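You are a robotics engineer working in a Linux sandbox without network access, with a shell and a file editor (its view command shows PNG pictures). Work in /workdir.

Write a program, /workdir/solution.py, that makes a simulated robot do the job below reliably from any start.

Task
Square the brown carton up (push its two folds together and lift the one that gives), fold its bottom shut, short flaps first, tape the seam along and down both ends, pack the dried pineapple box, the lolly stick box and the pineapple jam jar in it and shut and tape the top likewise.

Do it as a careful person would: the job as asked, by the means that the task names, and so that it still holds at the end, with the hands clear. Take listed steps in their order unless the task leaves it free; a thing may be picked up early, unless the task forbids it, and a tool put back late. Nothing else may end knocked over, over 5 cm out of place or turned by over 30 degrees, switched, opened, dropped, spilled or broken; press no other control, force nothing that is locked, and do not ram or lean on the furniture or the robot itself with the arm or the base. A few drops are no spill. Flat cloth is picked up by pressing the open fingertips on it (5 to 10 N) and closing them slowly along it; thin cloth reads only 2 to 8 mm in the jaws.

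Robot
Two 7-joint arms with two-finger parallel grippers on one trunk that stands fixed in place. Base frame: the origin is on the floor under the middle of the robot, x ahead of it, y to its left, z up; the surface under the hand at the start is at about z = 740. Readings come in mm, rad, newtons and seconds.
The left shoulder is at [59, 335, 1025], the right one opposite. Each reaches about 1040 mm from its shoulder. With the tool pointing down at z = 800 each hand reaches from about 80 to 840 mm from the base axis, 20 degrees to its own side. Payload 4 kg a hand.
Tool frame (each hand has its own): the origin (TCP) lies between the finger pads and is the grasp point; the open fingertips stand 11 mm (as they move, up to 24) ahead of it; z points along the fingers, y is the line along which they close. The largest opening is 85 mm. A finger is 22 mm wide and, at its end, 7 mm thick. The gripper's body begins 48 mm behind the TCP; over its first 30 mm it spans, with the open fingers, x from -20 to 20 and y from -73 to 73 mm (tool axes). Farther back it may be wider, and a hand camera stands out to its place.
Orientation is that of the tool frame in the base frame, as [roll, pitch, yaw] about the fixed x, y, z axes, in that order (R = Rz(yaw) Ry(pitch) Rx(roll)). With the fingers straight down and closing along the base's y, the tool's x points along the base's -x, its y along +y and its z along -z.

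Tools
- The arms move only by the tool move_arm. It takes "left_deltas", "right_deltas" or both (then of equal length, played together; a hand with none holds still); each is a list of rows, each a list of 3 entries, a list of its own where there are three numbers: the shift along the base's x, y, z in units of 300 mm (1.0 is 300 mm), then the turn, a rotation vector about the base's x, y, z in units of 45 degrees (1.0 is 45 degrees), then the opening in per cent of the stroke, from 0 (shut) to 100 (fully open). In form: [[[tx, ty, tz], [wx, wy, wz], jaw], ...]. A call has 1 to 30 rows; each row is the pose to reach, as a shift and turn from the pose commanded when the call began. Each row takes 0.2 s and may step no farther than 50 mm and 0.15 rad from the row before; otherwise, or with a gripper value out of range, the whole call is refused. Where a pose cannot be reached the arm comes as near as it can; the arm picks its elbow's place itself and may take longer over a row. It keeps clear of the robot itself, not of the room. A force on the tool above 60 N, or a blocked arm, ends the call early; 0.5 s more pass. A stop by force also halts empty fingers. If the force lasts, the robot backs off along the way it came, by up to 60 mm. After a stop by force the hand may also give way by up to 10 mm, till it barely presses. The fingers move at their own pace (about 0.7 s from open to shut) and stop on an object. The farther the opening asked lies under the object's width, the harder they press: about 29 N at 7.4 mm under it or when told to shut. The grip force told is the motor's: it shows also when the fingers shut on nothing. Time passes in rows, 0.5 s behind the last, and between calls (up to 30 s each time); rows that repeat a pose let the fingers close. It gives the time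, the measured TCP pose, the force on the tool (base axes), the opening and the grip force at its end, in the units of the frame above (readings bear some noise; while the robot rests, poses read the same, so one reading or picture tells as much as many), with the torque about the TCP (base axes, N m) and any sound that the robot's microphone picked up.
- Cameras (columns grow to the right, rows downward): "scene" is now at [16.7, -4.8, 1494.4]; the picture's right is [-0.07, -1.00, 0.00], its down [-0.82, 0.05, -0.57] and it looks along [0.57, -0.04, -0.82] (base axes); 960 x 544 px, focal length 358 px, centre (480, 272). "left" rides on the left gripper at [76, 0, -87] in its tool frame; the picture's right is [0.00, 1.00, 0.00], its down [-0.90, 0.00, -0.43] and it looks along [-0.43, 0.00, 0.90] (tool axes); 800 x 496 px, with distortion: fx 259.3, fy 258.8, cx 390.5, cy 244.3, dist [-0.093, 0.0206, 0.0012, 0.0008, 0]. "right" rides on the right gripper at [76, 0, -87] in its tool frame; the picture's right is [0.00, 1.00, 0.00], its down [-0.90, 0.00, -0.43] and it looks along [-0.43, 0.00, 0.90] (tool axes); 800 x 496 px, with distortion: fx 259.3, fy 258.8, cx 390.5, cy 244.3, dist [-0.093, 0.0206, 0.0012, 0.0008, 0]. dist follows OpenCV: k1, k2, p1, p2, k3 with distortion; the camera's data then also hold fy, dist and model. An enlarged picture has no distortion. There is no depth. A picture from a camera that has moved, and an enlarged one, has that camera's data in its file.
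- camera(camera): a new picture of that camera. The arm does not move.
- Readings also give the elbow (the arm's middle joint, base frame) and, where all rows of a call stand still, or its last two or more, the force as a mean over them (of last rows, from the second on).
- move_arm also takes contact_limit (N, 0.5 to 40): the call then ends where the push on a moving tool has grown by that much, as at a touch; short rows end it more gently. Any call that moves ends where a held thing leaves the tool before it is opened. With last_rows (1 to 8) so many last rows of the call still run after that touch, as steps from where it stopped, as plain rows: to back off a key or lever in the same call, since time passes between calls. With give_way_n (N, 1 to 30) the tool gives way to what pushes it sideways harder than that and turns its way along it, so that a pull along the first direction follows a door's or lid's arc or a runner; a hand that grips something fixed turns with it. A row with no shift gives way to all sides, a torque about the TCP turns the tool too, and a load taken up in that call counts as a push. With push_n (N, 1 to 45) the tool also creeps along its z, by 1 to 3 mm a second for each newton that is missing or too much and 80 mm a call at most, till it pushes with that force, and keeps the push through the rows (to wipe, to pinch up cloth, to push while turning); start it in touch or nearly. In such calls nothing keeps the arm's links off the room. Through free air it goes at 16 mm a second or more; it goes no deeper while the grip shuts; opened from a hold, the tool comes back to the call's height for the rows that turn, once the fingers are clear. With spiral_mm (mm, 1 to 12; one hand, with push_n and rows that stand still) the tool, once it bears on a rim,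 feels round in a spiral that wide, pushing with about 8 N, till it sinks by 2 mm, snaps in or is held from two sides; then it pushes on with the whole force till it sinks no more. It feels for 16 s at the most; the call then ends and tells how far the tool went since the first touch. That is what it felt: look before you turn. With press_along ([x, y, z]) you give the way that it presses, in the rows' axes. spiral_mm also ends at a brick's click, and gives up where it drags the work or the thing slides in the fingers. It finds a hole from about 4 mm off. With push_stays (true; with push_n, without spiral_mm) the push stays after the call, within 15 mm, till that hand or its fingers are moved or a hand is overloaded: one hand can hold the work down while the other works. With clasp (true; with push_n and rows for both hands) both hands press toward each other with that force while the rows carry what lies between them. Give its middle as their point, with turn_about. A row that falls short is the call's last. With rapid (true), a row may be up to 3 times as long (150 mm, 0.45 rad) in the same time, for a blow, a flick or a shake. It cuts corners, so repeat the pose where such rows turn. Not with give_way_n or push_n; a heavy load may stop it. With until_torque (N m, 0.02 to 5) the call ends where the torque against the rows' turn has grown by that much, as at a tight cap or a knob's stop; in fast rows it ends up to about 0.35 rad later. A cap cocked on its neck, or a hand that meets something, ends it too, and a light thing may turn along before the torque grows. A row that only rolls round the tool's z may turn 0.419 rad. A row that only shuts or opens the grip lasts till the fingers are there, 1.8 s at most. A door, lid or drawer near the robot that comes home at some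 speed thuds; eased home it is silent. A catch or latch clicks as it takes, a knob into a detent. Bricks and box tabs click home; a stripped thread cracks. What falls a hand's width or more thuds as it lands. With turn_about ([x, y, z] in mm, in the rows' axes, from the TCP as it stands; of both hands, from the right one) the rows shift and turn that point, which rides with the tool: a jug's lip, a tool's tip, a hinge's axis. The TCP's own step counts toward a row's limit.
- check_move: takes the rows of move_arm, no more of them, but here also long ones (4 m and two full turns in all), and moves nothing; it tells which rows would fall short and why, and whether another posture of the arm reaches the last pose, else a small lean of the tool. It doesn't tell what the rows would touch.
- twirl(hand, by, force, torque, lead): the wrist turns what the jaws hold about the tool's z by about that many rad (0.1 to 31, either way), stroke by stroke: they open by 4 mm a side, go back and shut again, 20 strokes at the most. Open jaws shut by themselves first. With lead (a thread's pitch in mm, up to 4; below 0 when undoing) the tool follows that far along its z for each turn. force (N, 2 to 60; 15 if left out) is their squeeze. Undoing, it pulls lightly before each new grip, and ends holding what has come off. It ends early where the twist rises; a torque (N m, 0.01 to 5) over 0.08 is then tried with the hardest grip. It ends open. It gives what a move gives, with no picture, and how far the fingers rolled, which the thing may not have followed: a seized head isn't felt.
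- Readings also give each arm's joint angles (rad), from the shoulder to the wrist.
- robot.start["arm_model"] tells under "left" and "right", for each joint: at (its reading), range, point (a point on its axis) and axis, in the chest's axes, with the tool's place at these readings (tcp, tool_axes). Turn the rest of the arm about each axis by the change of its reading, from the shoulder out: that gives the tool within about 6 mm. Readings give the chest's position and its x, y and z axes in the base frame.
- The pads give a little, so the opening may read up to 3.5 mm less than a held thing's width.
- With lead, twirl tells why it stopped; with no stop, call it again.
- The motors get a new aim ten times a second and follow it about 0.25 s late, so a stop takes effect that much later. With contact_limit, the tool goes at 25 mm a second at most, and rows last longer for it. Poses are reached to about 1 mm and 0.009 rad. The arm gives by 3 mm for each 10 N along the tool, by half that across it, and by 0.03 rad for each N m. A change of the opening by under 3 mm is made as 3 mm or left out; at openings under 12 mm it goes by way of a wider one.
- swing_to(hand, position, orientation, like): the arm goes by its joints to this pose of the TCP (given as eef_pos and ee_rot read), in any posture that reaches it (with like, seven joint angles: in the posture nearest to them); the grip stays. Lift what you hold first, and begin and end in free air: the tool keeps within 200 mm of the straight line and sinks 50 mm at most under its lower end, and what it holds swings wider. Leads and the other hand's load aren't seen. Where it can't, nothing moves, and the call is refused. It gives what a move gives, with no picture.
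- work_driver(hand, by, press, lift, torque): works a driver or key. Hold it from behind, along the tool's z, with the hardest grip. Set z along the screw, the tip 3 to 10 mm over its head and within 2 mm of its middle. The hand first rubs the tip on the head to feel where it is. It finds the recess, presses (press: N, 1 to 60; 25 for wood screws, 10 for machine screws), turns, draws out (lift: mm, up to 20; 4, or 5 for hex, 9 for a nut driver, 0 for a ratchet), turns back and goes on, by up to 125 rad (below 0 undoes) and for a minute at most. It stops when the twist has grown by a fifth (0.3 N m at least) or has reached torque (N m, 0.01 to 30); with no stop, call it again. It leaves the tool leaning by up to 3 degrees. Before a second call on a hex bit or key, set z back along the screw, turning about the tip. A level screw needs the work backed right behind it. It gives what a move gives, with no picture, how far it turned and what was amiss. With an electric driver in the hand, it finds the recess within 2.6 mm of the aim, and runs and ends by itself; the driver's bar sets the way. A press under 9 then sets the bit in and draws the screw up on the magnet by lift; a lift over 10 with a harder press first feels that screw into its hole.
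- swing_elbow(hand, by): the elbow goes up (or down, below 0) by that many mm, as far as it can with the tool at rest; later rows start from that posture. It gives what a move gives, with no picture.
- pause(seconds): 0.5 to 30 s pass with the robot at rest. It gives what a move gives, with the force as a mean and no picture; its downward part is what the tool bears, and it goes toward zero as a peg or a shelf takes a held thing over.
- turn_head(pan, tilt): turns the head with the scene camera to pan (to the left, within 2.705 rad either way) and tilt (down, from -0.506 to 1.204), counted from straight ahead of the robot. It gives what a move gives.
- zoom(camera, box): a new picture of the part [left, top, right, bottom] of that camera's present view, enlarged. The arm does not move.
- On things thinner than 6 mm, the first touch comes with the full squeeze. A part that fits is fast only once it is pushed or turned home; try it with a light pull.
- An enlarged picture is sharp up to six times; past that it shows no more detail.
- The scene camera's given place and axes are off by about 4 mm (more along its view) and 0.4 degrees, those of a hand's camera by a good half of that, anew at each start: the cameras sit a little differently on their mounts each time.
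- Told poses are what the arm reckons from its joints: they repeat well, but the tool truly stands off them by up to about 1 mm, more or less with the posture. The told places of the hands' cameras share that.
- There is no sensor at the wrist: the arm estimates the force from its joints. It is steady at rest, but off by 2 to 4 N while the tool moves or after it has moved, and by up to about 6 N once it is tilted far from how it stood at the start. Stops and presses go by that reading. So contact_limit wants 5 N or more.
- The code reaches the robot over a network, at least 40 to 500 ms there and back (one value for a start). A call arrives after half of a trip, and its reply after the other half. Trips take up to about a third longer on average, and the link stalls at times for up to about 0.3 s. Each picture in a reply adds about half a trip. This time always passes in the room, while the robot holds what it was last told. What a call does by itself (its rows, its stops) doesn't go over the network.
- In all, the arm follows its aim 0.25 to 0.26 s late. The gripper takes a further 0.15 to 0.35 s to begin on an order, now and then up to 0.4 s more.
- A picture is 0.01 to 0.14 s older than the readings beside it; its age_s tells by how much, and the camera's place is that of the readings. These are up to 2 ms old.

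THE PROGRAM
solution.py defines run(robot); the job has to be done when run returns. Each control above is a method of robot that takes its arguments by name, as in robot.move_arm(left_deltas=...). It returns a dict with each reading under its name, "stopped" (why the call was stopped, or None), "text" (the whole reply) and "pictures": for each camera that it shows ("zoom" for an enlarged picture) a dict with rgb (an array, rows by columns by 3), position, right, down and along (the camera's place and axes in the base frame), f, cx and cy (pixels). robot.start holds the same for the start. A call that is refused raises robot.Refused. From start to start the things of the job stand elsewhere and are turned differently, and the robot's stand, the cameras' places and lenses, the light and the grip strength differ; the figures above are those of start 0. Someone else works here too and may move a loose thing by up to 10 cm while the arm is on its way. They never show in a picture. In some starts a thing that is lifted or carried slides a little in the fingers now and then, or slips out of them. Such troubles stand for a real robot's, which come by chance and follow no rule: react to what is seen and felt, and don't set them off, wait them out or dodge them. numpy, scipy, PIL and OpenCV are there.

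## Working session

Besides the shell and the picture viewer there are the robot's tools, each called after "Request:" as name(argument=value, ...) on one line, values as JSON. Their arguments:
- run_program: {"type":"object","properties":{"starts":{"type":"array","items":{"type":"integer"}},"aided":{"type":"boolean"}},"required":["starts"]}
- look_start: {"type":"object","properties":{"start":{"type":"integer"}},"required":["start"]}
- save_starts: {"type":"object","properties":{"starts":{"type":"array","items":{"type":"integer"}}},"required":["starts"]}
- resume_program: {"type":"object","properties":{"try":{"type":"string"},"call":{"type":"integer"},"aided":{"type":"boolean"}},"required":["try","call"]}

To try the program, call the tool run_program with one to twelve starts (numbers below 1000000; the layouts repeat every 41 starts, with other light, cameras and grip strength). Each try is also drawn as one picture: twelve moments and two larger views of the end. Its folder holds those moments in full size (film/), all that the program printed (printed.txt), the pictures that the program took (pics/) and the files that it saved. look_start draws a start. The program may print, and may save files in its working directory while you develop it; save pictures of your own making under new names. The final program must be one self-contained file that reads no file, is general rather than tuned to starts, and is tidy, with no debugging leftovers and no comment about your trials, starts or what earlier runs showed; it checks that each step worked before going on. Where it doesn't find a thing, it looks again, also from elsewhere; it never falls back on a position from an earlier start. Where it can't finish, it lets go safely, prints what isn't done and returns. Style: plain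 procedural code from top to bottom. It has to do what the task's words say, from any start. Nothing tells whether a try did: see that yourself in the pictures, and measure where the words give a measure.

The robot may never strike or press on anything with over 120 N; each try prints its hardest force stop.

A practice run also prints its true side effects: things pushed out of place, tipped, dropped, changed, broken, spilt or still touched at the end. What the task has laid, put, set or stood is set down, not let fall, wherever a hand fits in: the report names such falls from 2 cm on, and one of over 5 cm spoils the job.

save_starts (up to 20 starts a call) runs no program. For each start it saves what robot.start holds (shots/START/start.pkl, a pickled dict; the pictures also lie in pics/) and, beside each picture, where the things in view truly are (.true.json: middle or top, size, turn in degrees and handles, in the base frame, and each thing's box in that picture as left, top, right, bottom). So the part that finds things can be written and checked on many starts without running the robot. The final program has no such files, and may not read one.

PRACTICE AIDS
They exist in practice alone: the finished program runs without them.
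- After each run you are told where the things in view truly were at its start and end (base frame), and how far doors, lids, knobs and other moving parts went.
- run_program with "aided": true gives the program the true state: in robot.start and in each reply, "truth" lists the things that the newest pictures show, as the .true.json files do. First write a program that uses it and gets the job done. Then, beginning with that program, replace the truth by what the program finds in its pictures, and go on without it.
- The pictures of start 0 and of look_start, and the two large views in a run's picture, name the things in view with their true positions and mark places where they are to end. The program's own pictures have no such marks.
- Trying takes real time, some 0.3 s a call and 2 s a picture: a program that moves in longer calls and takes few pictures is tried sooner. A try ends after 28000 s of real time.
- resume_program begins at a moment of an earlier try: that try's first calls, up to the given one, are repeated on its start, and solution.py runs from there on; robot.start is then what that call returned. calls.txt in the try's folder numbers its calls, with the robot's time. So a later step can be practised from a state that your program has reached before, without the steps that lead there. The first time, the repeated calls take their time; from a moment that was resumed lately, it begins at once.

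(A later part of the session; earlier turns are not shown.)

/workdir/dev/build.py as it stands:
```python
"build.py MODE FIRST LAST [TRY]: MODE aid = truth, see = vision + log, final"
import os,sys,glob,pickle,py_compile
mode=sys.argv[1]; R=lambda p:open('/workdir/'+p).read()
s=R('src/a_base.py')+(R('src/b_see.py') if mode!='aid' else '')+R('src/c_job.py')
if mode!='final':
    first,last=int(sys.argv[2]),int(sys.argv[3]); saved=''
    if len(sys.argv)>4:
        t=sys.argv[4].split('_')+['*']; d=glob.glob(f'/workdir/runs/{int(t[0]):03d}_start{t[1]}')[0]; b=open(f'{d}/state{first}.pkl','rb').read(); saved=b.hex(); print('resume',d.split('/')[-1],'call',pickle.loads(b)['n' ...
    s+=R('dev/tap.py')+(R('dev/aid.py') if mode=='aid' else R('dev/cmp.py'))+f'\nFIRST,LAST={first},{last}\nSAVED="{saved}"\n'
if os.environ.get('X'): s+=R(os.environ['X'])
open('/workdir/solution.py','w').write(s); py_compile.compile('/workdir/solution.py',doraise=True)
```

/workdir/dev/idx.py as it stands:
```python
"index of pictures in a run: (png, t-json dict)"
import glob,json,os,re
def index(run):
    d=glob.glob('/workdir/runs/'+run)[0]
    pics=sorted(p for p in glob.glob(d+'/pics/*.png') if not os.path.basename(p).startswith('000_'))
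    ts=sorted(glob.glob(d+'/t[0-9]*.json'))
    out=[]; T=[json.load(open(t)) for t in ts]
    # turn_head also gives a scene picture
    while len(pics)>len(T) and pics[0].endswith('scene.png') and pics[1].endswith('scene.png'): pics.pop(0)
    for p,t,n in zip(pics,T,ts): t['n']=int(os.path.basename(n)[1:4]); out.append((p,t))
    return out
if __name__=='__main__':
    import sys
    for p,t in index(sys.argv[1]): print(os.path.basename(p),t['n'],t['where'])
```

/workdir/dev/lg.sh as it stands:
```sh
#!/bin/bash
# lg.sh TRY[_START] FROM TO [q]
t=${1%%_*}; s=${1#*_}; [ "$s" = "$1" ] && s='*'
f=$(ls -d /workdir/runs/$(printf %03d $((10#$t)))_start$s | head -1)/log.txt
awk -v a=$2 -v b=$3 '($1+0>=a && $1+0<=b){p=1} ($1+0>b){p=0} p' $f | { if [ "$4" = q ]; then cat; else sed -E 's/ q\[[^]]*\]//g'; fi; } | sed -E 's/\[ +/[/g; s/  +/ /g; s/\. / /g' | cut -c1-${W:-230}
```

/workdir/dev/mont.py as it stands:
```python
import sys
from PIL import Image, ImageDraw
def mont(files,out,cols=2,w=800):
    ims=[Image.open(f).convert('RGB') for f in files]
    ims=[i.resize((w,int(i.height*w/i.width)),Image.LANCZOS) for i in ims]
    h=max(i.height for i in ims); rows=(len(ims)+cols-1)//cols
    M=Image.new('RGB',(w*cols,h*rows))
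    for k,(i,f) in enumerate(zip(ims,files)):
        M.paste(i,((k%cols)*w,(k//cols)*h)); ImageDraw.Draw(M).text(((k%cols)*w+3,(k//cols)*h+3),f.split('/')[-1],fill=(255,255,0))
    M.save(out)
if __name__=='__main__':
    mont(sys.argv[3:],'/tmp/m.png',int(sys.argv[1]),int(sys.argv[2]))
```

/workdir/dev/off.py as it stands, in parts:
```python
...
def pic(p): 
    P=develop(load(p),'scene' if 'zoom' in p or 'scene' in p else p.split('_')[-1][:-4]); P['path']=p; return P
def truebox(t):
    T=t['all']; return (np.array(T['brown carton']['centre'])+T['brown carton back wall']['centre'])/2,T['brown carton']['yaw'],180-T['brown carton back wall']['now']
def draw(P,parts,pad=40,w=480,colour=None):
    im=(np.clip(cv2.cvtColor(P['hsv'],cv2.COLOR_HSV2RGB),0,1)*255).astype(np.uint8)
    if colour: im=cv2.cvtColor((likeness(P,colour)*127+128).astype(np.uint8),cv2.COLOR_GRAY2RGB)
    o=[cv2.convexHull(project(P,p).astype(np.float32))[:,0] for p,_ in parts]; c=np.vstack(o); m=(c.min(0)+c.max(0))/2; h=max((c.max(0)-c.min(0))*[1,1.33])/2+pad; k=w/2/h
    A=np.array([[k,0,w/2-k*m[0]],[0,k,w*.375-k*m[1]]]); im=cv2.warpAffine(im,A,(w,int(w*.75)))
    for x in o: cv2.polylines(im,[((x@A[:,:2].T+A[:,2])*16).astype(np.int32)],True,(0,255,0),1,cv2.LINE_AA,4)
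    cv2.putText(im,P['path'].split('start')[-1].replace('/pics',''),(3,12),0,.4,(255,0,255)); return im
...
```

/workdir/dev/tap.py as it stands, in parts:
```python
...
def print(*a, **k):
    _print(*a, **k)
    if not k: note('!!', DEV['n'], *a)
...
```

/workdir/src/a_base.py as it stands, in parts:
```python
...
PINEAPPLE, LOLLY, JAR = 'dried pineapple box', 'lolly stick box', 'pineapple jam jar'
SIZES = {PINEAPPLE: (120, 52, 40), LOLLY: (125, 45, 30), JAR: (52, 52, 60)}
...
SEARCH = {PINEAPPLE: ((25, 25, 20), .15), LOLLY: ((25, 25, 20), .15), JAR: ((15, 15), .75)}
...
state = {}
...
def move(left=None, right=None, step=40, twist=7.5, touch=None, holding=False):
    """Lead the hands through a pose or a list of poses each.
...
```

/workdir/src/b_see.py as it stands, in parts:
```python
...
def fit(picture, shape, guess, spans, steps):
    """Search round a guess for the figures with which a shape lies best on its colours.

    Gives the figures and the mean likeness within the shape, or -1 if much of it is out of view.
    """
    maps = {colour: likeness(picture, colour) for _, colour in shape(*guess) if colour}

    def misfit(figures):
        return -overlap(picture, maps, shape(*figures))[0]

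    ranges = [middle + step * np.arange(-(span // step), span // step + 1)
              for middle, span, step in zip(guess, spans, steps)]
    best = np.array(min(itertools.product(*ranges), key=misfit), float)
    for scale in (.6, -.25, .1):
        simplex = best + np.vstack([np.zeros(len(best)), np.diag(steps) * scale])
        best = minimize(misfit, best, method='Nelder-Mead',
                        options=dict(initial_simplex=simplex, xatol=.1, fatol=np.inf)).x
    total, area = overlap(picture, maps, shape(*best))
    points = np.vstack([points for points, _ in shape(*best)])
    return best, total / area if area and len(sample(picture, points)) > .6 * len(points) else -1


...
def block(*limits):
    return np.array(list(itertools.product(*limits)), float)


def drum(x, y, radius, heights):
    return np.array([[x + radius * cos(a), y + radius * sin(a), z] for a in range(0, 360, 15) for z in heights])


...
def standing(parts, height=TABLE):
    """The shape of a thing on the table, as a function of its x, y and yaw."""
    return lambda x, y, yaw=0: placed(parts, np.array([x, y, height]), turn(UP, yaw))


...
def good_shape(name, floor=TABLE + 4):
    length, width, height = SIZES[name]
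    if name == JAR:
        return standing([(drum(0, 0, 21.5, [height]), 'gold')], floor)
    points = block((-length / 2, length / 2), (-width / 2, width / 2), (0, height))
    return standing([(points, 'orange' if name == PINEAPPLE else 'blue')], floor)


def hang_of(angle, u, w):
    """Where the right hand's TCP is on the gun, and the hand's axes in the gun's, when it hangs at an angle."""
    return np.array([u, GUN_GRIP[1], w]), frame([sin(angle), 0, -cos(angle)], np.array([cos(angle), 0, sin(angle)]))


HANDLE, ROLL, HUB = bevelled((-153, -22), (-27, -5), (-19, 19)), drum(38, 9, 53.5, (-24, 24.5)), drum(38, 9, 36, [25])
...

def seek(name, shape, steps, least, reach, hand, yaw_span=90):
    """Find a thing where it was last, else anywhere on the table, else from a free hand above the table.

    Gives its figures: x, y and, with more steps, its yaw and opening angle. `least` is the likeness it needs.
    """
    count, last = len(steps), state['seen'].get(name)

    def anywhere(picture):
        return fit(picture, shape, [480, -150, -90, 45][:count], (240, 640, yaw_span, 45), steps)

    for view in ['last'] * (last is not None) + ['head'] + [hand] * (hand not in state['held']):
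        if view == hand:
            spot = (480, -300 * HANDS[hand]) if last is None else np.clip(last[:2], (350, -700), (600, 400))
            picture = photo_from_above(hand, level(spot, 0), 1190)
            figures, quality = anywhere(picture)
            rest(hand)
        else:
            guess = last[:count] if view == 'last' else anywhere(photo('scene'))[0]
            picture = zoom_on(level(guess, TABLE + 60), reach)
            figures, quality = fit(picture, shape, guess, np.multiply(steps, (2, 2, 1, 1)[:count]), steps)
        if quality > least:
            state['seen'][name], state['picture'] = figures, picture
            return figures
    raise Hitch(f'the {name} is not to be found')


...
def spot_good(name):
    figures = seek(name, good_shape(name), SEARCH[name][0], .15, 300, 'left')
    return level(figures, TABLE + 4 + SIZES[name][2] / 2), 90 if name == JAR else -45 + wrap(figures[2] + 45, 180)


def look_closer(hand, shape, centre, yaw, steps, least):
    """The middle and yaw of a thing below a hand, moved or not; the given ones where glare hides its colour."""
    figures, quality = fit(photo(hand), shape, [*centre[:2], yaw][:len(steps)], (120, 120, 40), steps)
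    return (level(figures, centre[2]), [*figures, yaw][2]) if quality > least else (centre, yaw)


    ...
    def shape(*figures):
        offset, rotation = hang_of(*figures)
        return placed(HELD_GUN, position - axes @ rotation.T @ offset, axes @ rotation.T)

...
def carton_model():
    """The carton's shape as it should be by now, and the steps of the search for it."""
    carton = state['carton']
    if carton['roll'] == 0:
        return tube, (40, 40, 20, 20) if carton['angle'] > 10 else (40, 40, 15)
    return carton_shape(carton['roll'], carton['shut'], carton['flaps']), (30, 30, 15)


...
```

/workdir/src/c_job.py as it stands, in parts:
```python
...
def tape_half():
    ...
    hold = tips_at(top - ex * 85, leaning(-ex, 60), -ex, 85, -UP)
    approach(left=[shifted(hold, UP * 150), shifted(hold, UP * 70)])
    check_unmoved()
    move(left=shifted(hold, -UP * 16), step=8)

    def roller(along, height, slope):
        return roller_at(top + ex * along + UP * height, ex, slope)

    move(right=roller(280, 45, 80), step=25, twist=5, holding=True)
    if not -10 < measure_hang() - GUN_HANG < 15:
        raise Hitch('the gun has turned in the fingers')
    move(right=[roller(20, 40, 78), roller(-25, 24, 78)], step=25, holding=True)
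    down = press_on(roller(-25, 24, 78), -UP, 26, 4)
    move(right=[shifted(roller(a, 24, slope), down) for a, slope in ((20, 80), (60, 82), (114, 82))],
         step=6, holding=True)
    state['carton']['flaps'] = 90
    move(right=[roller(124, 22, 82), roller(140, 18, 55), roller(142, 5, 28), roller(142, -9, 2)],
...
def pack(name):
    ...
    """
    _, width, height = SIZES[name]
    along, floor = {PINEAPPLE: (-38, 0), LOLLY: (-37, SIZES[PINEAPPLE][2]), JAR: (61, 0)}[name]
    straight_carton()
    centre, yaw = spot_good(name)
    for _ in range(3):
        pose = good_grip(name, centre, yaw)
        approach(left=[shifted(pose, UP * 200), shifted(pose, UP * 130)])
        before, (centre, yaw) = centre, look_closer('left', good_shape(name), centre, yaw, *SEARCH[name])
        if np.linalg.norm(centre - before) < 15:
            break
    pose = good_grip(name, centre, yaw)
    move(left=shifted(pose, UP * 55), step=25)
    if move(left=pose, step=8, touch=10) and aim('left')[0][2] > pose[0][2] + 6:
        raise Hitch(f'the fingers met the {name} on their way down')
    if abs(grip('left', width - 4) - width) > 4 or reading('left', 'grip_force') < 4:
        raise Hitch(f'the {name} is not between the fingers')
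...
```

```bash
cd /workdir && sed -i "s/P\['hsv'\]/P['pixels']/" dev/off.py && P=runs/052_start2/pics; python3 dev/mont.py 3 500 $P/107_right.png $P/118_right.png $P/122_right.png $P/129_right.png $P/150_right.png $P/032_right.png
```

```text
(no output)
```

View /tmp/m.png

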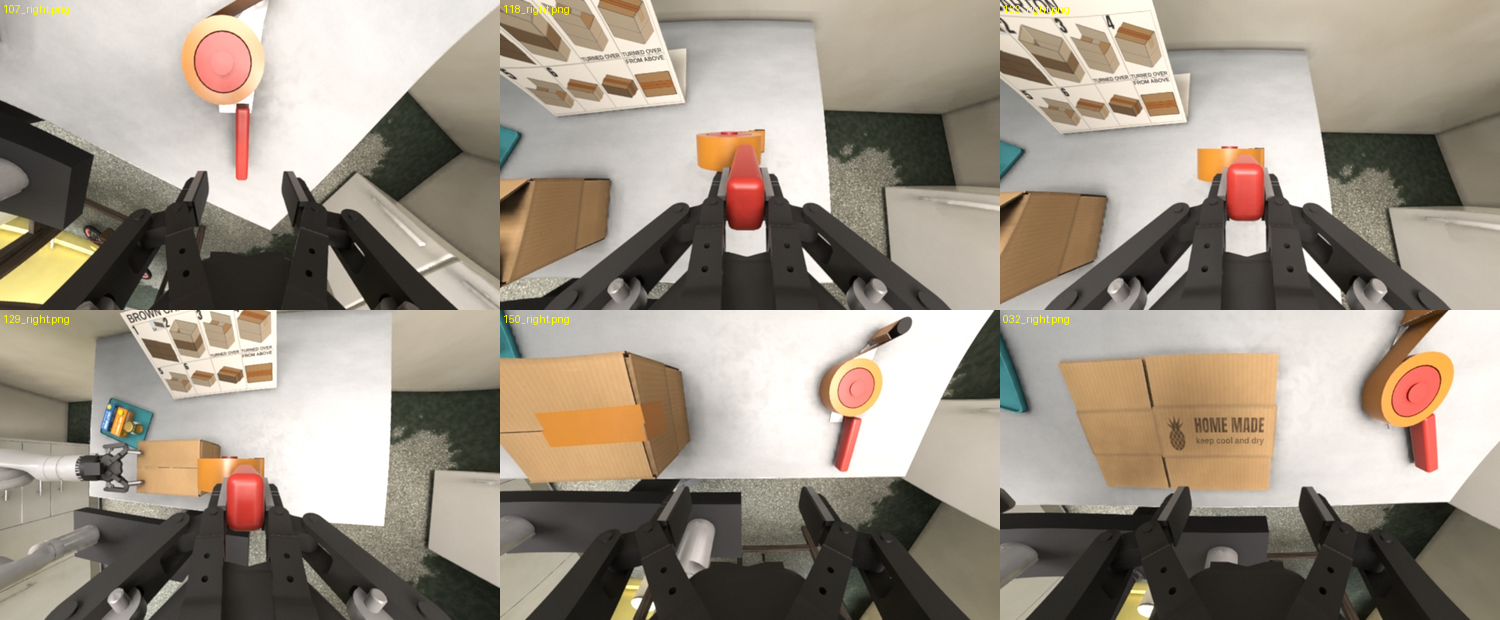

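```bash
cd /workdir && python3 - <<'E'
import re
b=open('src/b_see.py').read(); c=open('src/c_job.py').read()
def rep(s,a,n):
    assert s.count(a)==1,(a,s.count(a)); return s.replace(a,n)
b=rep(b,'''def seek(name, shape, steps, least, reach, hand, yaw_span=90):''','''def seek(name, shape, steps, least, reach, hand, yaw_span=90, region=(480, -150, 240, 640)):''')
b=rep(b,'''[480, -150, -90, 45][:count], (240, 640, yaw_span, 45), steps)''','''[*region[:2], -90, 45][:count], (*region[2:], yaw_span, 45), steps)''')
b=rep(b,'''    points = np.vstack([points for points, _ in shape(*best)])
''','''    points = np.vstack([points for points, colour in shape(*best) if colour])
''')
b=rep(b,'''    if name == JAR:
        return standing([(drum(0, 0, 21.5, [height]), 'gold')], floor)
    points = block((-length / 2, length / 2), (-width / 2, width / 2), (0, height))
    return standing([(points, 'orange' if name == PINEAPPLE else 'blue')], floor)
''','''    if name == JAR:
        return standing([(drum(0, 0, 21.5, [height]), 'gold')], floor)
    points = block((-length / 2, length / 2), (-width / 2, width / 2), (0, height))
    return standing([(points, 'orange' if name == PINEAPPLE else 'blue')], floor)


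def beside_carton(shape):
    """A shape of which only that counts which is outside the carton's outline."""
    carton = [(points, None) for points, _ in carton_model()[0](*state['seen']['carton'][:3])]
    return lambda *figures: shape(*figures) + carton
''')
b=rep(b,'''    figures = seek(name, good_shape(name), SEARCH[name][0], .15, 300, 'left')
''','''    figures = seek(name, beside_carton(good_shape(name)), SEARCH[name][0], .15, 300, 'left',
                   region=(*state['seen']['tray'][:2], 200, 225))
''')
c=rep(c,"look_closer('left', good_shape(name), centre, yaw, *SEARCH[name])","look_closer('left', beside_carton(good_shape(name)), centre, yaw, *SEARCH[name])")
c=rep(c,"move(right=roller(280, 45, 80), step=25, twist=5, holding=True)","move(right=roller(345, 45, 80), step=25, twist=5, holding=True)")
open('src/b_see.py','w').write(b); open('src/c_job.py','w').write(c)
E
python3 dev/build.py see 0 17
```

```text
(no output)
```

```bash
cd /workdir && cat > /tmp/t1.py <<'E'
exec(open('/workdir/dev/off.py').read())
import glob
for run in sorted(glob.glob('/workdir/runs/05[012]_*')):
    I=index(run.split('/')[-1]); done=set()
    for p,t in I:
        w=' '.join(t['where'])
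        if 'scene' in p and ('pack' in w or 'good' in w):
            T=t['all']; c,y,a=truebox(t)
            state['carton']=dict(roll=270,shut=1,flaps=90,angle=90); state['seen']={'carton':np.array([c[0],c[1],y,90])}
            P=pic(p); tray=T['teal goods tray']['centre']
            for n in SIZES:
                g=T[n]
                if abs(g['centre'][1]-tray[1])>150 or n in done: continue
                done.add(n)
                t0=time.process_time(); st=SEARCH[n][0]
                f,q=fit(P,beside_carton(good_shape(n)),[*tray[:2],-90][:len(st)],(200,225,90),st)
                print(run[-11:],n[:8],f[:2]-g['centre'][:2],round(q,2),round(time.process_time()-t0,1))
E
python3 /tmp/t1.py
```

```text
/052_start2 dried pi [-1.3 -6.5] 0.59 0.3
/052_start2 lolly st [-2.1 -6.6] 0.63 0.3
/052_start2 pineappl [-6.5 -5. ] 0.78 0.1
```

Request:
run_program(starts=[100,101,102,103,104,105], aided=true)

```text
start 100: the program ran to its end; ended at 474 s after 227 calls; force stops 0; side effects: none; picture: runs/053_start100/film.png
truly, at the start (base frame, mm): brown carton middle [427.0, -37.0, 742.0], turned -80.0 degrees; dried pineapple box middle [418.0, 262.0, 764.0], turned 159.0 degrees; brown carton inside top [386.0, -44.0, 823.0], turned -80.0 degrees; lolly stick box middle [448.0, 342.0, 759.0], turned 159.0 degrees; pineapple jam jar middle [390.0, 187.0, 774.0], turned 159.0 degrees; brown carton front top flap middle [515.0, -22.0, 742.0], turned to 0.0 degrees (shut 90.0, open 0.0); brown carton back top flap middle [542.0, -179.0, 751.0], turned to 0.0 degrees (shut 90.0, open 0.0); brown carton left top flap middle [506.0, 7.0, 748.0], turned to 0.0 degrees (shut 90.0, open 0.0); teal goods tray middle [419.0, 267.0, 745.0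], turned 159.0 degrees; brown carton back wall middle [455.0, -194.0, 751.0], turned to 178.0 degrees (shut 90.0, open 0.0); brown carton left wall middle [422.0, -7.0, 748.0], turned to 2.0 degrees (shut 90.0, open 0.0); carton leaflet middle [765.0, -138.0, 873.0], turned -90.0 degrees; brown carton left bottom flap middle [339.0, -22.0, 748.0], turned to 0.0 degrees (shut 90.0, open 0.0); brown carton front bottom flap middle [340.0, -52.0, 742.0], turned to 0.0 degrees (shut 90.0, open 0.0); brown carton back bottom flap middle [367.0, -210.0, 751.0], turned to 0.0 degrees (shut 90.0, open 0.0)
truly, at the end (base frame, mm): brown carton middle [513.0, -204.0, 869.0], turned 90.0 degrees; dried pineapple box middle [418.0, 262.0, 764.0], turned 159.0 degrees; brown carton inside top [431.0, -204.0, 911.0], turned 90.0 degrees; lolly stick box middle [448.0, 342.0, 759.0], turned 159.0 degrees; pineapple jam jar middle [390.0, 187.0, 774.0], turned 159.0 degrees; brown carton left bottom flap middle [432.0, -273.0, 913.0], turned to 90.0 degrees (shut 90.0, open 0.0); brown carton left wall middle [430.0, -314.0, 869.0], turned to 88.4 degrees (shut 90.0, open 0.0); brown carton front bottom flap middle [472.0, -204.0, 917.0], turned to 90.3 degrees (shut 90.0, open 0.0); brown carton back bottom flap middle [390.0, -200.0, 917.0], turned to 90.3 degrees (shut 90.0, open 0.0); red tape gun middle [450.0, -480.0, 767.0], turned 118.0 degrees; brown carton left top flap middle [430.0, -313.0, 784.0], turned to 0.7 degrees (shut 90.0, open 0.0); brown carton back wall middle [349.0, -199.0, 869.0], turned to 91.6 degrees (shut 90.0, open 0.0); brown carton right bottom flap middle [430.0, -131.0, 913.0], turned to 90.0 degrees (shut 90.0, open 0.0); teal goods tray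 middle [419.0, 267.0, 745.0], turned 159.0 degrees; brown carton front top flap middle [512.0, -204.0, 780.0], turned to 1.5 degrees (shut 90.0, open 0.0); brown carton back top flap middle [348.0, -199.0, 780.0], turned to -1.0 degrees (shut 90.0, open 0.0)
truly, parts that move: brown carton front top flap turns from 90 (shut) to 0 (open) degrees: 0 at the start, -1.2 to 2.1 on the way, 1.5 at the end; brown carton back top flap turns from 90 (shut) to 0 (open) degrees: 0 at the start, -1.7 to 2.9 on the way, -1 at the end; brown carton left top flap turns from 90 (shut) to 0 (open) degrees: 0 at the start, 0 to 0.7 on the way, 0.7 at the end; brown carton back wall turns from 90 (shut) to 0 (open) degrees: 178 at the start, 49.5 to 178 on the way, 91.6 at the end; brown carton left wall turns from 90 (shut) to 0 (open) degrees: 2 at the start, 2 to 130.5 on the way, 88.4 at the end; brown carton left bottom flap turns from 90 (shut) to 0 (open) degrees: 0 at the start, 0 to 93.9 on the way, 90 at the end; brown carton front bottom flap turns from 90 (shut) to 0 (open) degrees: 0 at the start, 0 to 90.4 on the way, 90.3 at the end; brown carton back bottom flap turns from 90 (shut) to 0 (open) degrees: 0 at the start, 0 to 90.3 on the way, 90.3 at the end
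While trying to tape the bottom to the other end: stopped in row 22 (right hand): the held thing left the tool
While trying to tape the bottom to the other end: the tape gun is not to be found
While trying to tape the bottom to the other end: the tape gun is not to be found
While trying to tape the bottom to the other end: the tape gun is not to be found
While trying to tape the bottom to the other end: the tape gun is not to be found
GAVE UP 7 226 C[ 431.  -201.5  869. ] y90 t90 p88 bb90 fb90 lb90 rb90

start 101: the program ran to its end; ended at 1053 s after 411 calls; force stops 0; side effects: none; picture: runs/053_start101/film.png
truly, at the start (base frame, mm): brown carton middle [406.0, -38.0, 742.0], turned -105.0 degrees; dried pineapple box middle [376.0, 261.0, 764.0], turned 9.0 degrees; brown carton inside top [366.0, -27.0, 823.0], turned -105.0 degrees; lolly stick box middle [389.0, 177.0, 759.0], turned 9.0 degrees; pineapple jam jar middle [364.0, 340.0, 774.0], turned 9.0 degrees; brown carton back top flap middle [450.0, -216.0, 751.0], turned to 0.0 degrees (shut 90.0, open 0.0); brown carton front top flap middle [492.0, -61.0, 742.0], turned to 0.0 degrees (shut 90.0, open 0.0); brown carton left top flap middle [496.0, -31.0, 748.0], turned to 0.0 degrees (shut 90.0, open 0.0); brown carton back wall middle [364.0, -192.0, 751.0], turned to 178.0 degrees (shut 90.0, open 0.0); brown carton left wall middle [414.0, -9.0, 748.0], turned to 2.0 degrees (shut 90.0, open 0.0); carton leaflet middle [760.0, -52.0, 873.0], turned -98.0 degrees; brown carton back bottom flap middle [279.0, -169.0, 751.0], turned to 0.0 degrees (shut 90.0, open 0.0); teal goods tray middle [377.0, 256.0, 745.0], turned 9.0 degrees; brown carton front bottom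 flap middle [321.0, -15.0, 742.0], turned to 0.0 degrees (shut 90.0, open 0.0); brown carton left bottom flap middle [332.0, 13.0, 748.0], turned to 0.0 degrees (shut 90.0, open 0.0); red tape gun middle [440.0, -447.0, 769.0], turned 17.0 degrees
truly, at the end (base frame, mm): brown carton middle [512.0, -198.0, 790.0], turned -90.0 degrees; dried pineapple box middle [429.0, -239.0, 767.0], turned 91.0 degrees; lolly stick box middle [431.0, -238.0, 802.0], turned 91.0 degrees; pineapple jam jar middle [429.0, -141.0, 777.0], turned -171.0 degrees; brown carton right top flap middle [429.0, -272.0, 834.0], turned to 90.0 degrees (shut 90.0, open 0.0); red tape gun middle [443.0, -446.0, 769.0], turned 18.0 degrees; brown carton right wall middle [430.0, -312.0, 790.0], turned to 88.3 degrees (shut 90.0, open 0.0); brown carton back top flap middle [389.0, -203.0, 838.0], turned to 90.3 degrees (shut 90.0, open 0.0); brown carton front top flap middle [472.0, -198.0, 838.0], turned to 90.3 degrees (shut 90.0, open 0.0); brown carton right bottom flap middle [429.0, -272.0, 745.0], turned to 89.7 degrees (shut 90.0, open 0.0); brown carton back wall middle [349.0, -203.0, 790.0], turned to 91.7 degrees (shut 90.0, open 0.0); teal goods tray middle [377.0, 256.0, 745.0], turned 9.0 degrees; brown carton left top flap middle [432.0, -129.0, 834.0], turned to 90.0 degrees (shut 90.0, open 0.0); brown carton back bottom flap middle [389.0, -203.0, 742.0], turned to 90.0 degrees (shut 90.0, open 0.0); brown carton front bottom flap middle [472.0, -198.0, 742.0], turned to 90.0 degrees (shut 90.0, open 0.0)
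truly, parts that move: brown carton back top flap turns from 90 (shut) to 0 (open) degrees: 0 at the start, -1.6 to 90.3 on the way, 90.3 at the end; brown carton front top flap turns from 90 (shut) to 0 (open) degrees: 0 at the start, -1.1 to 90.4 on the way, 90.3 at the end; brown carton left top flap turns from 90 (shut) to 0 (open) degrees: 0 at the start, 0 to 93.3 on the way, 90 at the end; brown carton back wall turns from 90 (shut) to 0 (open) degrees: 178 at the start, 49.2 to 178 on the way, 91.7 at the end; brown carton left wall turns from 90 (shut) to 0 (open) degrees: 2 at the start, 2 to 130.8 on the way, 88.3 at the end; brown carton back bottom flap turns from 90 (shut) to 0 (open) degrees: 0 at the start, 0 to 90.3 on the way, 90 at the end; brown carton front bottom flap turns from 90 (shut) to 0 (open) degrees: 0 at the start, 0 to 90.4 on the way, 90 at the end; brown carton left bottom flap turns from 90 (shut) to 0 (open) degrees: 0 at the start, 0 to 94.3 on the way, 89.7 at the end
== end 411 1052.3 C[ 430.5 -200.5  790. ] y-90 t90 p88 bb90 bt90 fb90 ft90 lb90 lt90 rb90 rt90

start 102: the program ran to its end; ended at 1046 s after 415 calls; force stops 0; side effects: none; picture: runs/053_start102/film.png
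truly, at the start (base frame, mm): brown carton middle [468.0, -145.0, 742.0], turned -95.0 degrees; dried pineapple box middle [503.0, 196.0, 764.0], turned 56.0 degrees; brown carton inside top [426.0, -141.0, 823.0], turned -95.0 degrees; lolly stick box middle [573.0, 148.0, 759.0], turned 56.0 degrees; pineapple jam jar middle [437.0, 241.0, 774.0], turned 56.0 degrees; teal goods tray middle [507.0, 193.0, 745.0], turned 56.0 degrees; brown carton left wall middle [471.0, -115.0, 748.0], turned to 2.0 degrees (shut 90.0, open 0.0); brown carton left bottom flap middle [386.0, -107.0, 748.0], turned to 0.0 degrees (shut 90.0, open 0.0); brown carton front bottom flap middle [380.0, -136.0, 742.0], turned to 0.0 degrees (shut 90.0, open 0.0); brown carton back wall middle [453.0, -304.0, 751.0], turned to 178.0 degrees (shut 90.0, open 0.0); brown carton back bottom flap middle [365.0, -296.0, 751.0], turned to 0.0 degrees (shut 90.0, open 0.0); brown carton left top flap middle [556.0, -123.0, 748.0], turned to 0.0 degrees (shut 90.0, open 0.0); brown carton front top flap middle [557.0, -153.0, 742.0], turned to 0.0 degrees (shut 90.0, open 0.0); brown carton back top flap middle [542.0, -312.0, 751.0], turned to 0.0 degrees (shut 90.0, open 0.0); red tape gun middle [451.0, -510.0, 769.0], turned 18.0 degrees
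truly, at the end (base frame, mm): brown carton middle [511.0, -199.0, 790.0], turned -90.0 degrees; dried pineapple box middle [428.0, -243.0, 767.0], turned -89.0 degrees; lolly stick box middle [429.0, -242.0, 802.0], turned -89.0 degrees; pineapple jam jar middle [427.0, -139.0, 777.0], turned -124.0 degrees; brown carton right top flap middle [428.0, -272.0, 834.0], turned to 90.0 degrees (shut 90.0, open 0.0); red tape gun middle [449.0, -508.0, 769.0], turned 19.0 degrees; brown carton right wall middle [429.0, -313.0, 790.0], turned to 88.0 degrees (shut 90.0, open 0.0); brown carton back top flap middle [389.0, -204.0, 838.0], turned to 90.3 degrees (shut 90.0, open 0.0); brown carton front top flap middle [471.0, -199.0, 838.0], turned to 90.3 degrees (shut 90.0, open 0.0); brown carton right bottom flap middle [428.0, -272.0, 745.0], turned to 89.7 degrees (shut 90.0, open 0.0); brown carton back wall middle [348.0, -204.0, 790.0], turned to 92.0 degrees (shut 90.0, open 0.0); brown carton left top flap middle [431.0, -130.0, 834.0], turned to 90.0 degrees (shut 90.0, open 0.0); brown carton back bottom flap middle [389.0, -204.0, 742.0], turned to 90.0 degrees (shut 90.0, open 0.0); brown carton front bottom flap middle [471.0, -199.0, 742.0], turned to 90.0 degrees (shut 90.0, open 0.0); teal goods tray middle [507.0, 193.0, 745.0], turned 56.0 degrees
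truly, parts that move: brown carton left wall turns from 90 (shut) to 0 (open) degrees: 2 at the start, 2 to 130.7 on the way, 88 at the end; brown carton left bottom flap turns from 90 (shut) to 0 (open) degrees: 0 at the start, 0 to 93.2 on the way, 89.7 at the end; brown carton front bottom flap turns from 90 (shut) to 0 (open) degrees: 0 at the start, 0 to 90.4 on the way, 90 at the end; brown carton back wall turns from 90 (shut) to 0 (open) degrees: 178 at the start, 49.3 to 178 on the way, 92 at the end; brown carton back bottom flap turns from 90 (shut) to 0 (open) degrees: 0 at the start, 0 to 90.3 on the way, 90 at the end; brown carton left top flap turns from 90 (shut) to 0 (open) degrees: 0 at the start, 0 to 93.9 on the way, 90 at the end; brown carton front top flap turns from 90 (shut) to 0 (open) degrees: 0 at the start, -1.4 to 90.4 on the way, 90.3 at the end; brown carton back top flap turns from 90 (shut) to 0 (open) degrees: 0 at the start, -2 to 90.3 on the way, 90.3 at the end
== end 415 1045.1 C[ 429.5 -201.5  790. ] y-90 t90 p88 bb90 bt90 fb90 ft90 lb90 lt90 rb90 rt90

start 103: the program ran to its end; ended at 1026 s after 426 calls; force stops 0; side effects: none; picture: runs/053_start103/film.png
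truly, at the start (base frame, mm): brown carton middle [432.0, -72.0, 742.0], turned -110.0 degrees; dried pineapple box middle [363.0, 201.0, 764.0], turned 104.0 degrees; brown carton inside top [392.0, -57.0, 823.0], turned -110.0 degrees; lolly stick box middle [445.0, 221.0, 759.0], turned 104.0 degrees; pineapple jam jar middle [285.0, 182.0, 774.0], turned 104.0 degrees; brown carton back top flap middle [460.0, -253.0, 751.0], turned to 0.0 degrees (shut 90.0, open 0.0); brown carton back wall middle [376.0, -222.0, 751.0], turned to 178.0 degrees (shut 90.0, open 0.0); brown carton front top flap middle [515.0, -103.0, 742.0], turned to 0.0 degrees (shut 90.0, open 0.0); brown carton left top flap middle [522.0, -73.0, 748.0], turned to 0.0 degrees (shut 90.0, open 0.0); brown carton left wall middle [442.0, -43.0, 748.0], turned to 2.0 degrees (shut 90.0, open 0.0); brown carton back bottom flap middle [293.0, -191.0, 751.0], turned to 0.0 degrees (shut 90.0, open 0.0); carton leaflet middle [766.0, -71.0, 873.0], turned -104.0 degrees; teal goods tray middle [367.0, 202.0, 745.0], turned 104.0 degrees; brown carton front bottom flap middle [348.0, -41.0, 742.0], turned to 0.0 degrees (shut 90.0, open 0.0); brown carton left bottom flap middle [362.0, -14.0, 748.0], turned to 0.0 degrees (shut 90.0, open 0.0); red tape gun middle [387.0, -520.0, 769.0], turned 9.0 degrees
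truly, at the end (base frame, mm): brown carton middle [512.0, -200.0, 790.0], turned -90.0 degrees; dried pineapple box middle [427.0, -238.0, 767.0], turned -89.0 degrees; lolly stick box middle [428.0, -236.0, 802.0], turned -89.0 degrees; pineapple jam jar middle [426.0, -139.0, 777.0], turned -75.0 degrees; brown carton right top flap middle [429.0, -273.0, 834.0], turned to 90.0 degrees (shut 90.0, open 0.0); brown carton right wall middle [430.0, -314.0, 790.0], turned to 88.3 degrees (shut 90.0, open 0.0); red tape gun middle [384.0, -518.0, 769.0], turned 9.0 degrees; brown carton back top flap middle [389.0, -205.0, 838.0], turned to 90.3 degrees (shut 90.0, open 0.0); brown carton front top flap middle [471.0, -200.0, 838.0], turned to 90.3 degrees (shut 90.0, open 0.0); brown carton right bottom flap middle [429.0, -273.0, 745.0], turned to 89.7 degrees (shut 90.0, open 0.0); brown carton back wall middle [348.0, -205.0, 790.0], turned to 91.7 degrees (shut 90.0, open 0.0); brown carton left top flap middle [431.0, -131.0, 834.0], turned to 90.0 degrees (shut 90.0, open 0.0); brown carton back bottom flap middle [389.0, -205.0, 742.0], turned to 90.0 degrees (shut 90.0, open 0.0); brown carton front bottom flap middle [471.0, -200.0, 742.0], turned to 90.0 degrees (shut 90.0, open 0.0); teal goods tray middle [367.0, 202.0, 745.0], turned 104.0 degrees
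truly, parts that move: brown carton back top flap turns from 90 (shut) to 0 (open) degrees: 0 at the start, -1.2 to 90.3 on the way, 90.3 at the end; brown carton back wall turns from 90 (shut) to 0 (open) degrees: 178 at the start, 50.5 to 178 on the way, 91.7 at the end; brown carton front top flap turns from 90 (shut) to 0 (open) degrees: 0 at the start, -1.9 to 90.4 on the way, 90.3 at the end; brown carton left top flap turns from 90 (shut) to 0 (open) degrees: 0 at the start, 0 to 93.7 on the way, 90 at the end; brown carton left wall turns from 90 (shut) to 0 (open) degrees: 2 at the start, 2 to 129.5 on the way, 88.3 at the end; brown carton back bottom flap turns from 90 (shut) to 0 (open) degrees: 0 at the start, 0 to 90.3 on the way, 90 at the end; brown carton front bottom flap turns from 90 (shut) to 0 (open) degrees: 0 at the start, 0 to 90.4 on the way, 90 at the end; brown carton left bottom flap turns from 90 (shut) to 0 (open) degrees: 0 at the start, 0 to 94.2 on the way, 89.7 at the end
== end 426 1025.9 C[ 430.  -202.5  790. ] y-90 t90 p88 bb90 bt90 fb90 ft90 lb90 lt90 rb90 rt90

start 104: the program ran to its end; ended at 1041 s after 435 calls; force stops 0; side effects: none; picture: runs/053_start104/film.png
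truly, at the start (base frame, mm): brown carton middle [442.0, -102.0, 742.0], turned -88.0 degrees; dried pineapple box middle [487.0, 207.0, 764.0], turned -105.0 degrees; brown carton inside top [400.0, -103.0, 823.0], turned -88.0 degrees; lolly stick box middle [404.0, 228.0, 759.0], turned -105.0 degrees; pineapple jam jar middle [564.0, 186.0, 774.0], turned -105.0 degrees; teal goods tray middle [482.0, 208.0, 745.0], turned -105.0 degrees; brown carton left wall middle [441.0, -72.0, 748.0], turned to 2.0 degrees (shut 90.0, open 0.0); brown carton left bottom flap middle [356.0, -74.0, 748.0], turned to 0.0 degrees (shut 90.0, open 0.0); brown carton left top flap middle [526.0, -69.0, 748.0], turned to 0.0 degrees (shut 90.0, open 0.0); brown carton front bottom flap middle [353.0, -104.0, 742.0], turned to 0.0 degrees (shut 90.0, open 0.0); brown carton front top flap middle [530.0, -99.0, 742.0], turned to 0.0 degrees (shut 90.0, open 0.0); brown carton back wall middle [446.0, -262.0, 751.0], turned to 178.0 degrees (shut 90.0, open 0.0); brown carton back bottom flap middle [357.0, -264.0, 751.0], turned to 0.0 degrees (shut 90.0, open 0.0); brown carton back top flap middle [535.0, -259.0, 751.0], turned to 0.0 degrees (shut 90.0, open 0.0); carton leaflet middle [760.0, -277.0, 873.0], turned -77.0 degrees
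truly, at the end (base frame, mm): brown carton middle [511.0, -197.0, 790.0], turned -90.0 degrees; dried pineapple box middle [427.0, -237.0, 767.0], turned 90.0 degrees; lolly stick box middle [428.0, -236.0, 802.0], turned 90.0 degrees; pineapple jam jar middle [427.0, -136.0, 777.0], turned 77.0 degrees; brown carton right top flap middle [428.0, -271.0, 834.0], turned to 90.0 degrees (shut 90.0, open 0.0); red tape gun middle [440.0, -469.0, 769.0], turned 25.0 degrees; brown carton right wall middle [429.0, -312.0, 790.0], turned to 88.1 degrees (shut 90.0, open 0.0); brown carton back top flap middle [388.0, -203.0, 838.0], turned to 90.3 degrees (shut 90.0, open 0.0); brown carton front top flap middle [471.0, -197.0, 838.0], turned to 90.3 degrees (shut 90.0, open 0.0); brown carton right bottom flap middle [428.0, -271.0, 745.0], turned to 89.7 degrees (shut 90.0, open 0.0); brown carton back wall middle [348.0, -203.0, 790.0], turned to 91.9 degrees (shut 90.0, open 0.0); brown carton left top flap middle [431.0, -129.0, 834.0], turned to 90.0 degrees (shut 90.0, open 0.0); teal goods tray middle [482.0, 208.0, 745.0], turned -105.0 degrees; brown carton back bottom flap middle [388.0, -203.0, 742.0], turned to 90.0 degrees (shut 90.0, open 0.0); brown carton front bottom flap middle [471.0, -197.0, 742.0], turned to 90.0 degrees (shut 90.0, open 0.0)
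truly, parts that move: brown carton left wall turns from 90 (shut) to 0 (open) degrees: 2 at the start, 2 to 130.9 on the way, 88.1 at the end; brown carton left bottom flap turns from 90 (shut) to 0 (open) degrees: 0 at the start, 0 to 93.7 on the way, 89.7 at the end; brown carton left top flap turns from 90 (shut) to 0 (open) degrees: 0 at the start, 0 to 93.9 on the way, 90 at the end; brown carton front bottom flap turns from 90 (shut) to 0 (open) degrees: 0 at the start, 0 to 90.4 on the way, 90 at the end; brown carton front top flap turns from 90 (shut) to 0 (open) degrees: 0 at the start, -1.2 to 90.4 on the way, 90.3 at the end; brown carton back wall turns from 90 (shut) to 0 (open) degrees: 178 at the start, 49.1 to 178 on the way, 91.9 at the end; brown carton back bottom flap turns from 90 (shut) to 0 (open) degrees: 0 at the start, 0 to 90.3 on the way, 90 at the end; brown carton back top flap turns from 90 (shut) to 0 (open) degrees: 0 at the start, -1 to 90.3 on the way, 90.3 at the end
== end 435 1040.2 C[ 429.5 -200.   790. ] y-90 t90 p88 bb90 bt90 fb90 ft90 lb90 lt90 rb90 rt90

start 105: the program ran to its end; ended at 1103 s after 428 calls; force stops 0; side effects: none; picture: runs/053_start105/film.png
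truly, at the start (base frame, mm): brown carton middle [542.0, -2.0, 742.0], turned -104.0 degrees; dried pineapple box middle [626.0, 256.0, 764.0], turned -94.0 degrees; brown carton inside top [502.0, 9.0, 823.0], turned -104.0 degrees; lolly stick box middle [541.0, 262.0, 759.0], turned -94.0 degrees; pineapple jam jar middle [706.0, 250.0, 774.0], turned -94.0 degrees; brown carton back bottom flap middle [417.0, -135.0, 751.0], turned to 0.0 degrees (shut 90.0, open 0.0); brown carton back wall middle [503.0, -157.0, 751.0], turned to 178.0 degrees (shut 90.0, open 0.0); brown carton front bottom flap middle [456.0, 20.0, 742.0], turned to 0.0 degrees (shut 90.0, open 0.0); teal goods tray middle [621.0, 256.0, 745.0], turned -94.0 degrees; brown carton back top flap middle [589.0, -179.0, 751.0], turned to 0.0 degrees (shut 90.0, open 0.0); brown carton left bottom flap middle [468.0, 48.0, 748.0], turned to 0.0 degrees (shut 90.0, open 0.0); brown carton left wall middle [550.0, 27.0, 748.0], turned to 2.0 degrees (shut 90.0, open 0.0); brown carton front top flap middle [628.0, -24.0, 742.0], turned to 0.0 degrees (shut 90.0, open 0.0); brown carton left top flap middle [632.0, 6.0, 748.0], turned to 0.0 degrees (shut 90.0, open 0.0); red tape gun middle [545.0, -377.0, 769.0], turned -13.0 degrees
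truly, at the end (base frame, mm): brown carton middle [512.0, -142.0, 790.0], turned -90.0 degrees; dried pineapple box middle [427.0, -182.0, 767.0], turned 91.0 degrees; brown carton inside top [430.0, -142.0, 748.0], turned -90.0 degrees; lolly stick box middle [428.0, -183.0, 802.0], turned 91.0 degrees; pineapple jam jar middle [426.0, -81.0, 777.0], turned 87.0 degrees; brown carton right top flap middle [430.0, -215.0, 834.0], turned to 90.0 degrees (shut 90.0, open 0.0); red tape gun middle [548.0, -374.0, 769.0], turned -12.0 degrees; brown carton right wall middle [430.0, -256.0, 790.0], turned to 88.8 degrees (shut 90.0, open 0.0); brown carton back top flap middle [389.0, -145.0, 838.0], turned to 90.3 degrees (shut 90.0, open 0.0); brown carton front top flap middle [471.0, -142.0, 838.0], turned to 90.3 degrees (shut 90.0, open 0.0); brown carton right bottom flap middle [430.0, -215.0, 745.0], turned to 89.7 degrees (shut 90.0, open 0.0); brown carton back wall middle [348.0, -146.0, 790.0], turned to 91.2 degrees (shut 90.0, open 0.0); teal goods tray middle [621.0, 256.0, 745.0], turned -94.0 degrees
truly, parts that move: brown carton back bottom flap turns from 90 (shut) to 0 (open) degrees: 0 at the start, 0 to 90.3 on the way, 90 at the end; brown carton back wall turns from 90 (shut) to 0 (open) degrees: 178 at the start, 49.5 to 178 on the way, 91.2 at the end; brown carton front bottom flap turns from 90 (shut) to 0 (open) degrees: 0 at the start, 0 to 90.4 on the way, 90 at the end; brown carton back top flap turns from 90 (shut) to 0 (open) degrees: 0 at the start, -1.2 to 90.3 on the way, 90.3 at the end; brown carton left bottom flap turns from 90 (shut) to 0 (open) degrees: 0 at the start, 0 to 93.6 on the way, 89.7 at the end; brown carton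 left wall turns from 90 (shut) to 0 (open) degrees: 2 at the start, 2 to 130.5 on the way, 88.8 at the end; brown carton front top flap turns from 90 (shut) to 0 (open) degrees: 0 at the start, -1.2 to 90.4 on the way, 90.3 at the end; brown carton left top flap turns from 90 (shut) to 0 (open) degrees: 0 at the start, 0 to 93.4 on the way, 90 at the end
== end 428 1102.3 C[ 430. -144.  790.] y-90 t90 p89 bb90 bt90 fb90 ft90 lb90 lt90 rb90 rt90
```

```bash
cd /workdir; grep -n "!!" runs/053_start100/log.txt | head -2; n=$(grep "!!" runs/053_start100/log.txt | head -1 | cut -d' ' -f2); dev/lg.sh 53_100 $((n-8)) $n q | cut -c1-260; for s in 100 101 102 103 104 105; do echo $s; grep "tape_half:99[0-9]\|tape_half:100" runs/053_start$s/log.txt | grep "snap" | sed -E 's/.*\|r/r/' | cut -c1-150; done; sed -n 1000,1006p solution.py
```

```text
194:!! 173 While trying to tape the bottom to the other end: stopped in row 22 (right hand): the held thing left the tool
207:!! 185 While trying to tape the bottom to the other end: the tape gun is not to be found
165 FIT tape_half check_unmoved [431 -200.8 -91.6] q0.94 err[1 0.7 -1.6]
166 t392 move_ tape_half:988 C[431 -201.5 869 ] y90 t90 p88 bb90 fb90 lb90 rb90 |l [435 -112 933] F[0 3 27] o85.5/1 q[0.2 0.7 -0.3 1.9 -1.5 0.8 -0.6]
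167 t394 move_ tape_half:993 C[431 -201.5 869 ] y90 t90 p88 bb90 fb90 lb90 rb90 |r [416 -559 1237] F[-1 1 -6] o21.9/30 q[-1 0.2 -0.2 1.1 -0.3 1.7 0.7]
168 FIT tape_half measure_hang [109.2 -124.5 -6.2] q0.81 err[1.2 1.5 -3.5]
169 t398 move_ tape_half:996 C[431 -201.5 869 ] y90 t90 p88 bb90 fb90 lb90 rb90 |r [424 -198 1211] F[-1 0 -7] o21.9/30 q[-0.6 -0.1 -0.7 1.5 -0.2 1.4 -0.2]
170 t401 move_ press_on:971 C[430.5 -201.5 869 ] y90 t90 p88 bb90 fb90 lb90 rb90 |r [425 -198 1200] F[-2 1 -5] o21.9/30 q[-0.6 -0.1 -0.7 1.5 -0.2 1.3 -0.2] heard: rip stopped in row 11 (right hand): the force on the tool changed b
171 t403 move_ press_on:973 C[431.5 -201.5 869 ] y90 t90 p88 bb90 fb90 lb90 rb90 |l [435 -112 933] F[0 4 29] o85.5/0 q[0.2 0.7 -0.3 1.9 -1.5 0.8 -0.6] |r [424 -198 1200] F[-2 0 3] o21.9/30 q[-0.6 -0.1 -0.7 1.5 -0.2 1.3 -0.2]
172 t408 move_ tape_half:998 C[431.5 -201.5 869 ] y90 t90 p88 bb90 fb90 lb90 rb90 |r [421 -320 1196] F[-1 -1 -4] o21.9/29 q[-0.7 -0.1 -0.5 1.5 -0.2 1.4 0.2] heard: rip, rip, rip
173 t413 move_ tape_half:1001 C[431 -201.5 869 ] y90 t90 p88 bb90 fb90 lb90 rb90 |r [413 -587 1008] F[-1 1 -1] o0.0/25 q[-1.3 1 -0.2 1.3 -0.8 1.9 0.9] heard: snap, thud stopped in row 22 (right hand): the held thing left the tool;
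!! 173 While trying to tape the bottom to the other end: stopped in row 22 (right hand): the held thing left the tool
100
r [428 -490 1236] F[-1 2 -8] o21.9/31 q[-1.1 0.1 -0.4 1.3 -0.3 1.6 0.6] heard: snap
r [413 -587 1008] F[-1 1 -1] o0.0/25 q[-1.3 1. -0.2 1.3 -0.8 1.9 0.9] heard: snap, thud stopped in row 22 (right hand): the held thing left the tool; 
101
r [422 -494 1238] F[0 2 -6] o22.1/24 q[-1.1 0.1 -0.4 1.2 -0.3 1.7 0.6] heard: snap
r [420 -490 1240] F[-1 1 -7] o22.1/24 q[-1.1 0.1 -0.5 1.2 -0.3 1.7 0.5] heard: snap
r [422 -594 828] F[1 -10 -5] o22.1/24 q[-1.3 1.5 -0.3 1. -0.7 1.9 0.9] heard: rip, snap, rip
r [422 -491 1159] F[0 1 -5] o22.1/23 q[-1.  0.1 -0.3 1.5 -0.3 1.4 0.7] heard: snap
r [426 -595 828] F[0 -12 -6] o22.1/24 q[-1.2 1.5 -0.3 1. -0.7 1.9 0.9] heard: rip, rip, snap, rip
r [425 -493 1159] F[-1 1 -7] o22.1/23 q[-1.  0.1 -0.3 1.5 -0.3 1.4 0.7] heard: snap
102
r [429 -490 1230] F[-1 0 -5] o22.1/35 q[-1.  0.1 -0.4 1.2 -0.3 1.6 0.6] heard: snap
r [411 -489 1225] F[-2 1 -6] o22.1/36 q[-1.1 -0. -0.3 1.4 -0.4 1.5 0.7] heard: snap
r [421 -589 828] F[-4 -8 0] o22.1/36 q[-1.3 1.4 -0.3 1.1 -0.7 1.9 1. ] heard: rip, rip, snap, rip
r [420 -491 1149] F[-1 -1 -4] o22.1/36 q[-1.  0.1 -0.3 1.6 -0.3 1.4 0.7] heard: snap
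r [423 -590 828] F[-3 -7 -1] o22.1/36 q[-1.2 1.4 -0.2 1.2 -0.8 1.8 1.1] heard: rip, rip, snap, rip
r [423 -490 1145] F[-1 0 -5] o22.1/36 q[-0.9 0. -0.2 1.6 -0.4 1.3 0.8] heard: snap
103
r [429 -491 1229] F[-1 -1 -8] o22.1/21 q[-1.1 0. -0.3 1.3 -0.4 1.5 0.7] heard: snap
r [412 -492 1227] F[-1 0 -5] o22.1/20 q[-1.1 -0. -0.3 1.4 -0.4 1.5 0.7] heard: snap
r [425 -593 828] F[-4 -12 -2] o22.1/21 q[-1.2 1.5 -0.3 1. -0.7 1.9 1. ] heard: rip, snap, rip
r [424 -492 1154] F[-1 -1 -6] o22.1/21 q[-1.  0.1 -0.3 1.5 -0.3 1.4 0.7] heard: snap
r [425 -594 828] F[-4 -9 -2] o22.1/20 q[-1.2 1.4 -0.2 1.1 -0.8 1.9 1. ] heard: rip, rip, snap, rip
r [425 -493 1149] F[-1 2 -6] o22.1/20 q[-1.  0. -0.2 1.6 -0.4 1.3 0.8] heard: snap
104
r [419 -492 1231] F[1 -4 -2] o22.1/29 q[-1.1 0. -0.3 1.3 -0.4 1.6 0.6] heard: snap
r [409 -491 1228] F[1 -4 -4] o22.1/29 q[-1.1 0. -0.3 1.4 -0.4 1.6 0.7] heard: snap
r [414 -590 828] F[1 -11  0] o22.1/29 q[-1.3 1.4 -0.2 1.2 -0.7 1.8 1. ] heard: rip, rip, snap, rip
r [415 -493 1153] F[0 -4 -6] o22.1/30 q[-1.  0. -0.3 1.6 -0.4 1.3 0.7] heard: snap
r [420 -591 828] F[5 -8 -1] o22.1/29 q[-1.3 1.4 -0.2 1.1 -0.7 1.8 1. ] heard: rip, rip, snap, rip
r [420 -493 1153] F[0 -3 -4] o22.1/30 q[-1.  0. -0.3 1.6 -0.4 1.4 0.7] heard: snap
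105
r [423 -486 1228] F[1 0 -4] o21.9/29 q[-1.  0. -0.3 1.4 -0.4 1.6 0.6] heard: snap
r [417 -491 1230] F[1 2 -4] o21.9/29 q[-1.1 0. -0.3 1.4 -0.4 1.5 0.7] heard: snap
r [423 -590 828] F[0 -1 -1] o21.9/29 q[-1.2 1.4 -0.2 1.1 -0.8 1.8 1. ] heard: rip, snap, rip
r [422 -489 1149] F[-1 1 -5] o21.9/29 q[-1.  0. -0.2 1.6 -0.4 1.3 0.8] heard: snap
r [426 -534 828] F[-2 -4 -2] o21.9/29 q[-1.1 1.3 -0.1 1.4 -0.9 1.8 1.2] heard: rip, rip, snap, rip
r [424 -434 1148] F[1 0 -3] o21.9/29 q[-0.7 -0.1 -0.1 1.7 -0.4 1.3 0.7] heard: snap
    state['carton']['flaps'] = 90
    move(right=[roller(124, 22, 82), roller(140, 18, 55), roller(142, 5, 28), roller(142, -9, 2)],
         step=18, twist=4, holding=True)
    inward = press_on(roller(142, -9, 2), -ex, 32, 4)
    move(right=shifted(roller(142, -56, 2), inward), step=4, holding=True)
    move(right=[roller(150, -54, 4), roller(215, -30, 40), roller(280, 45, 80)], step=18, twist=4, holding=True)
    move(left=shifted(hold, UP * 150), step=20)
```

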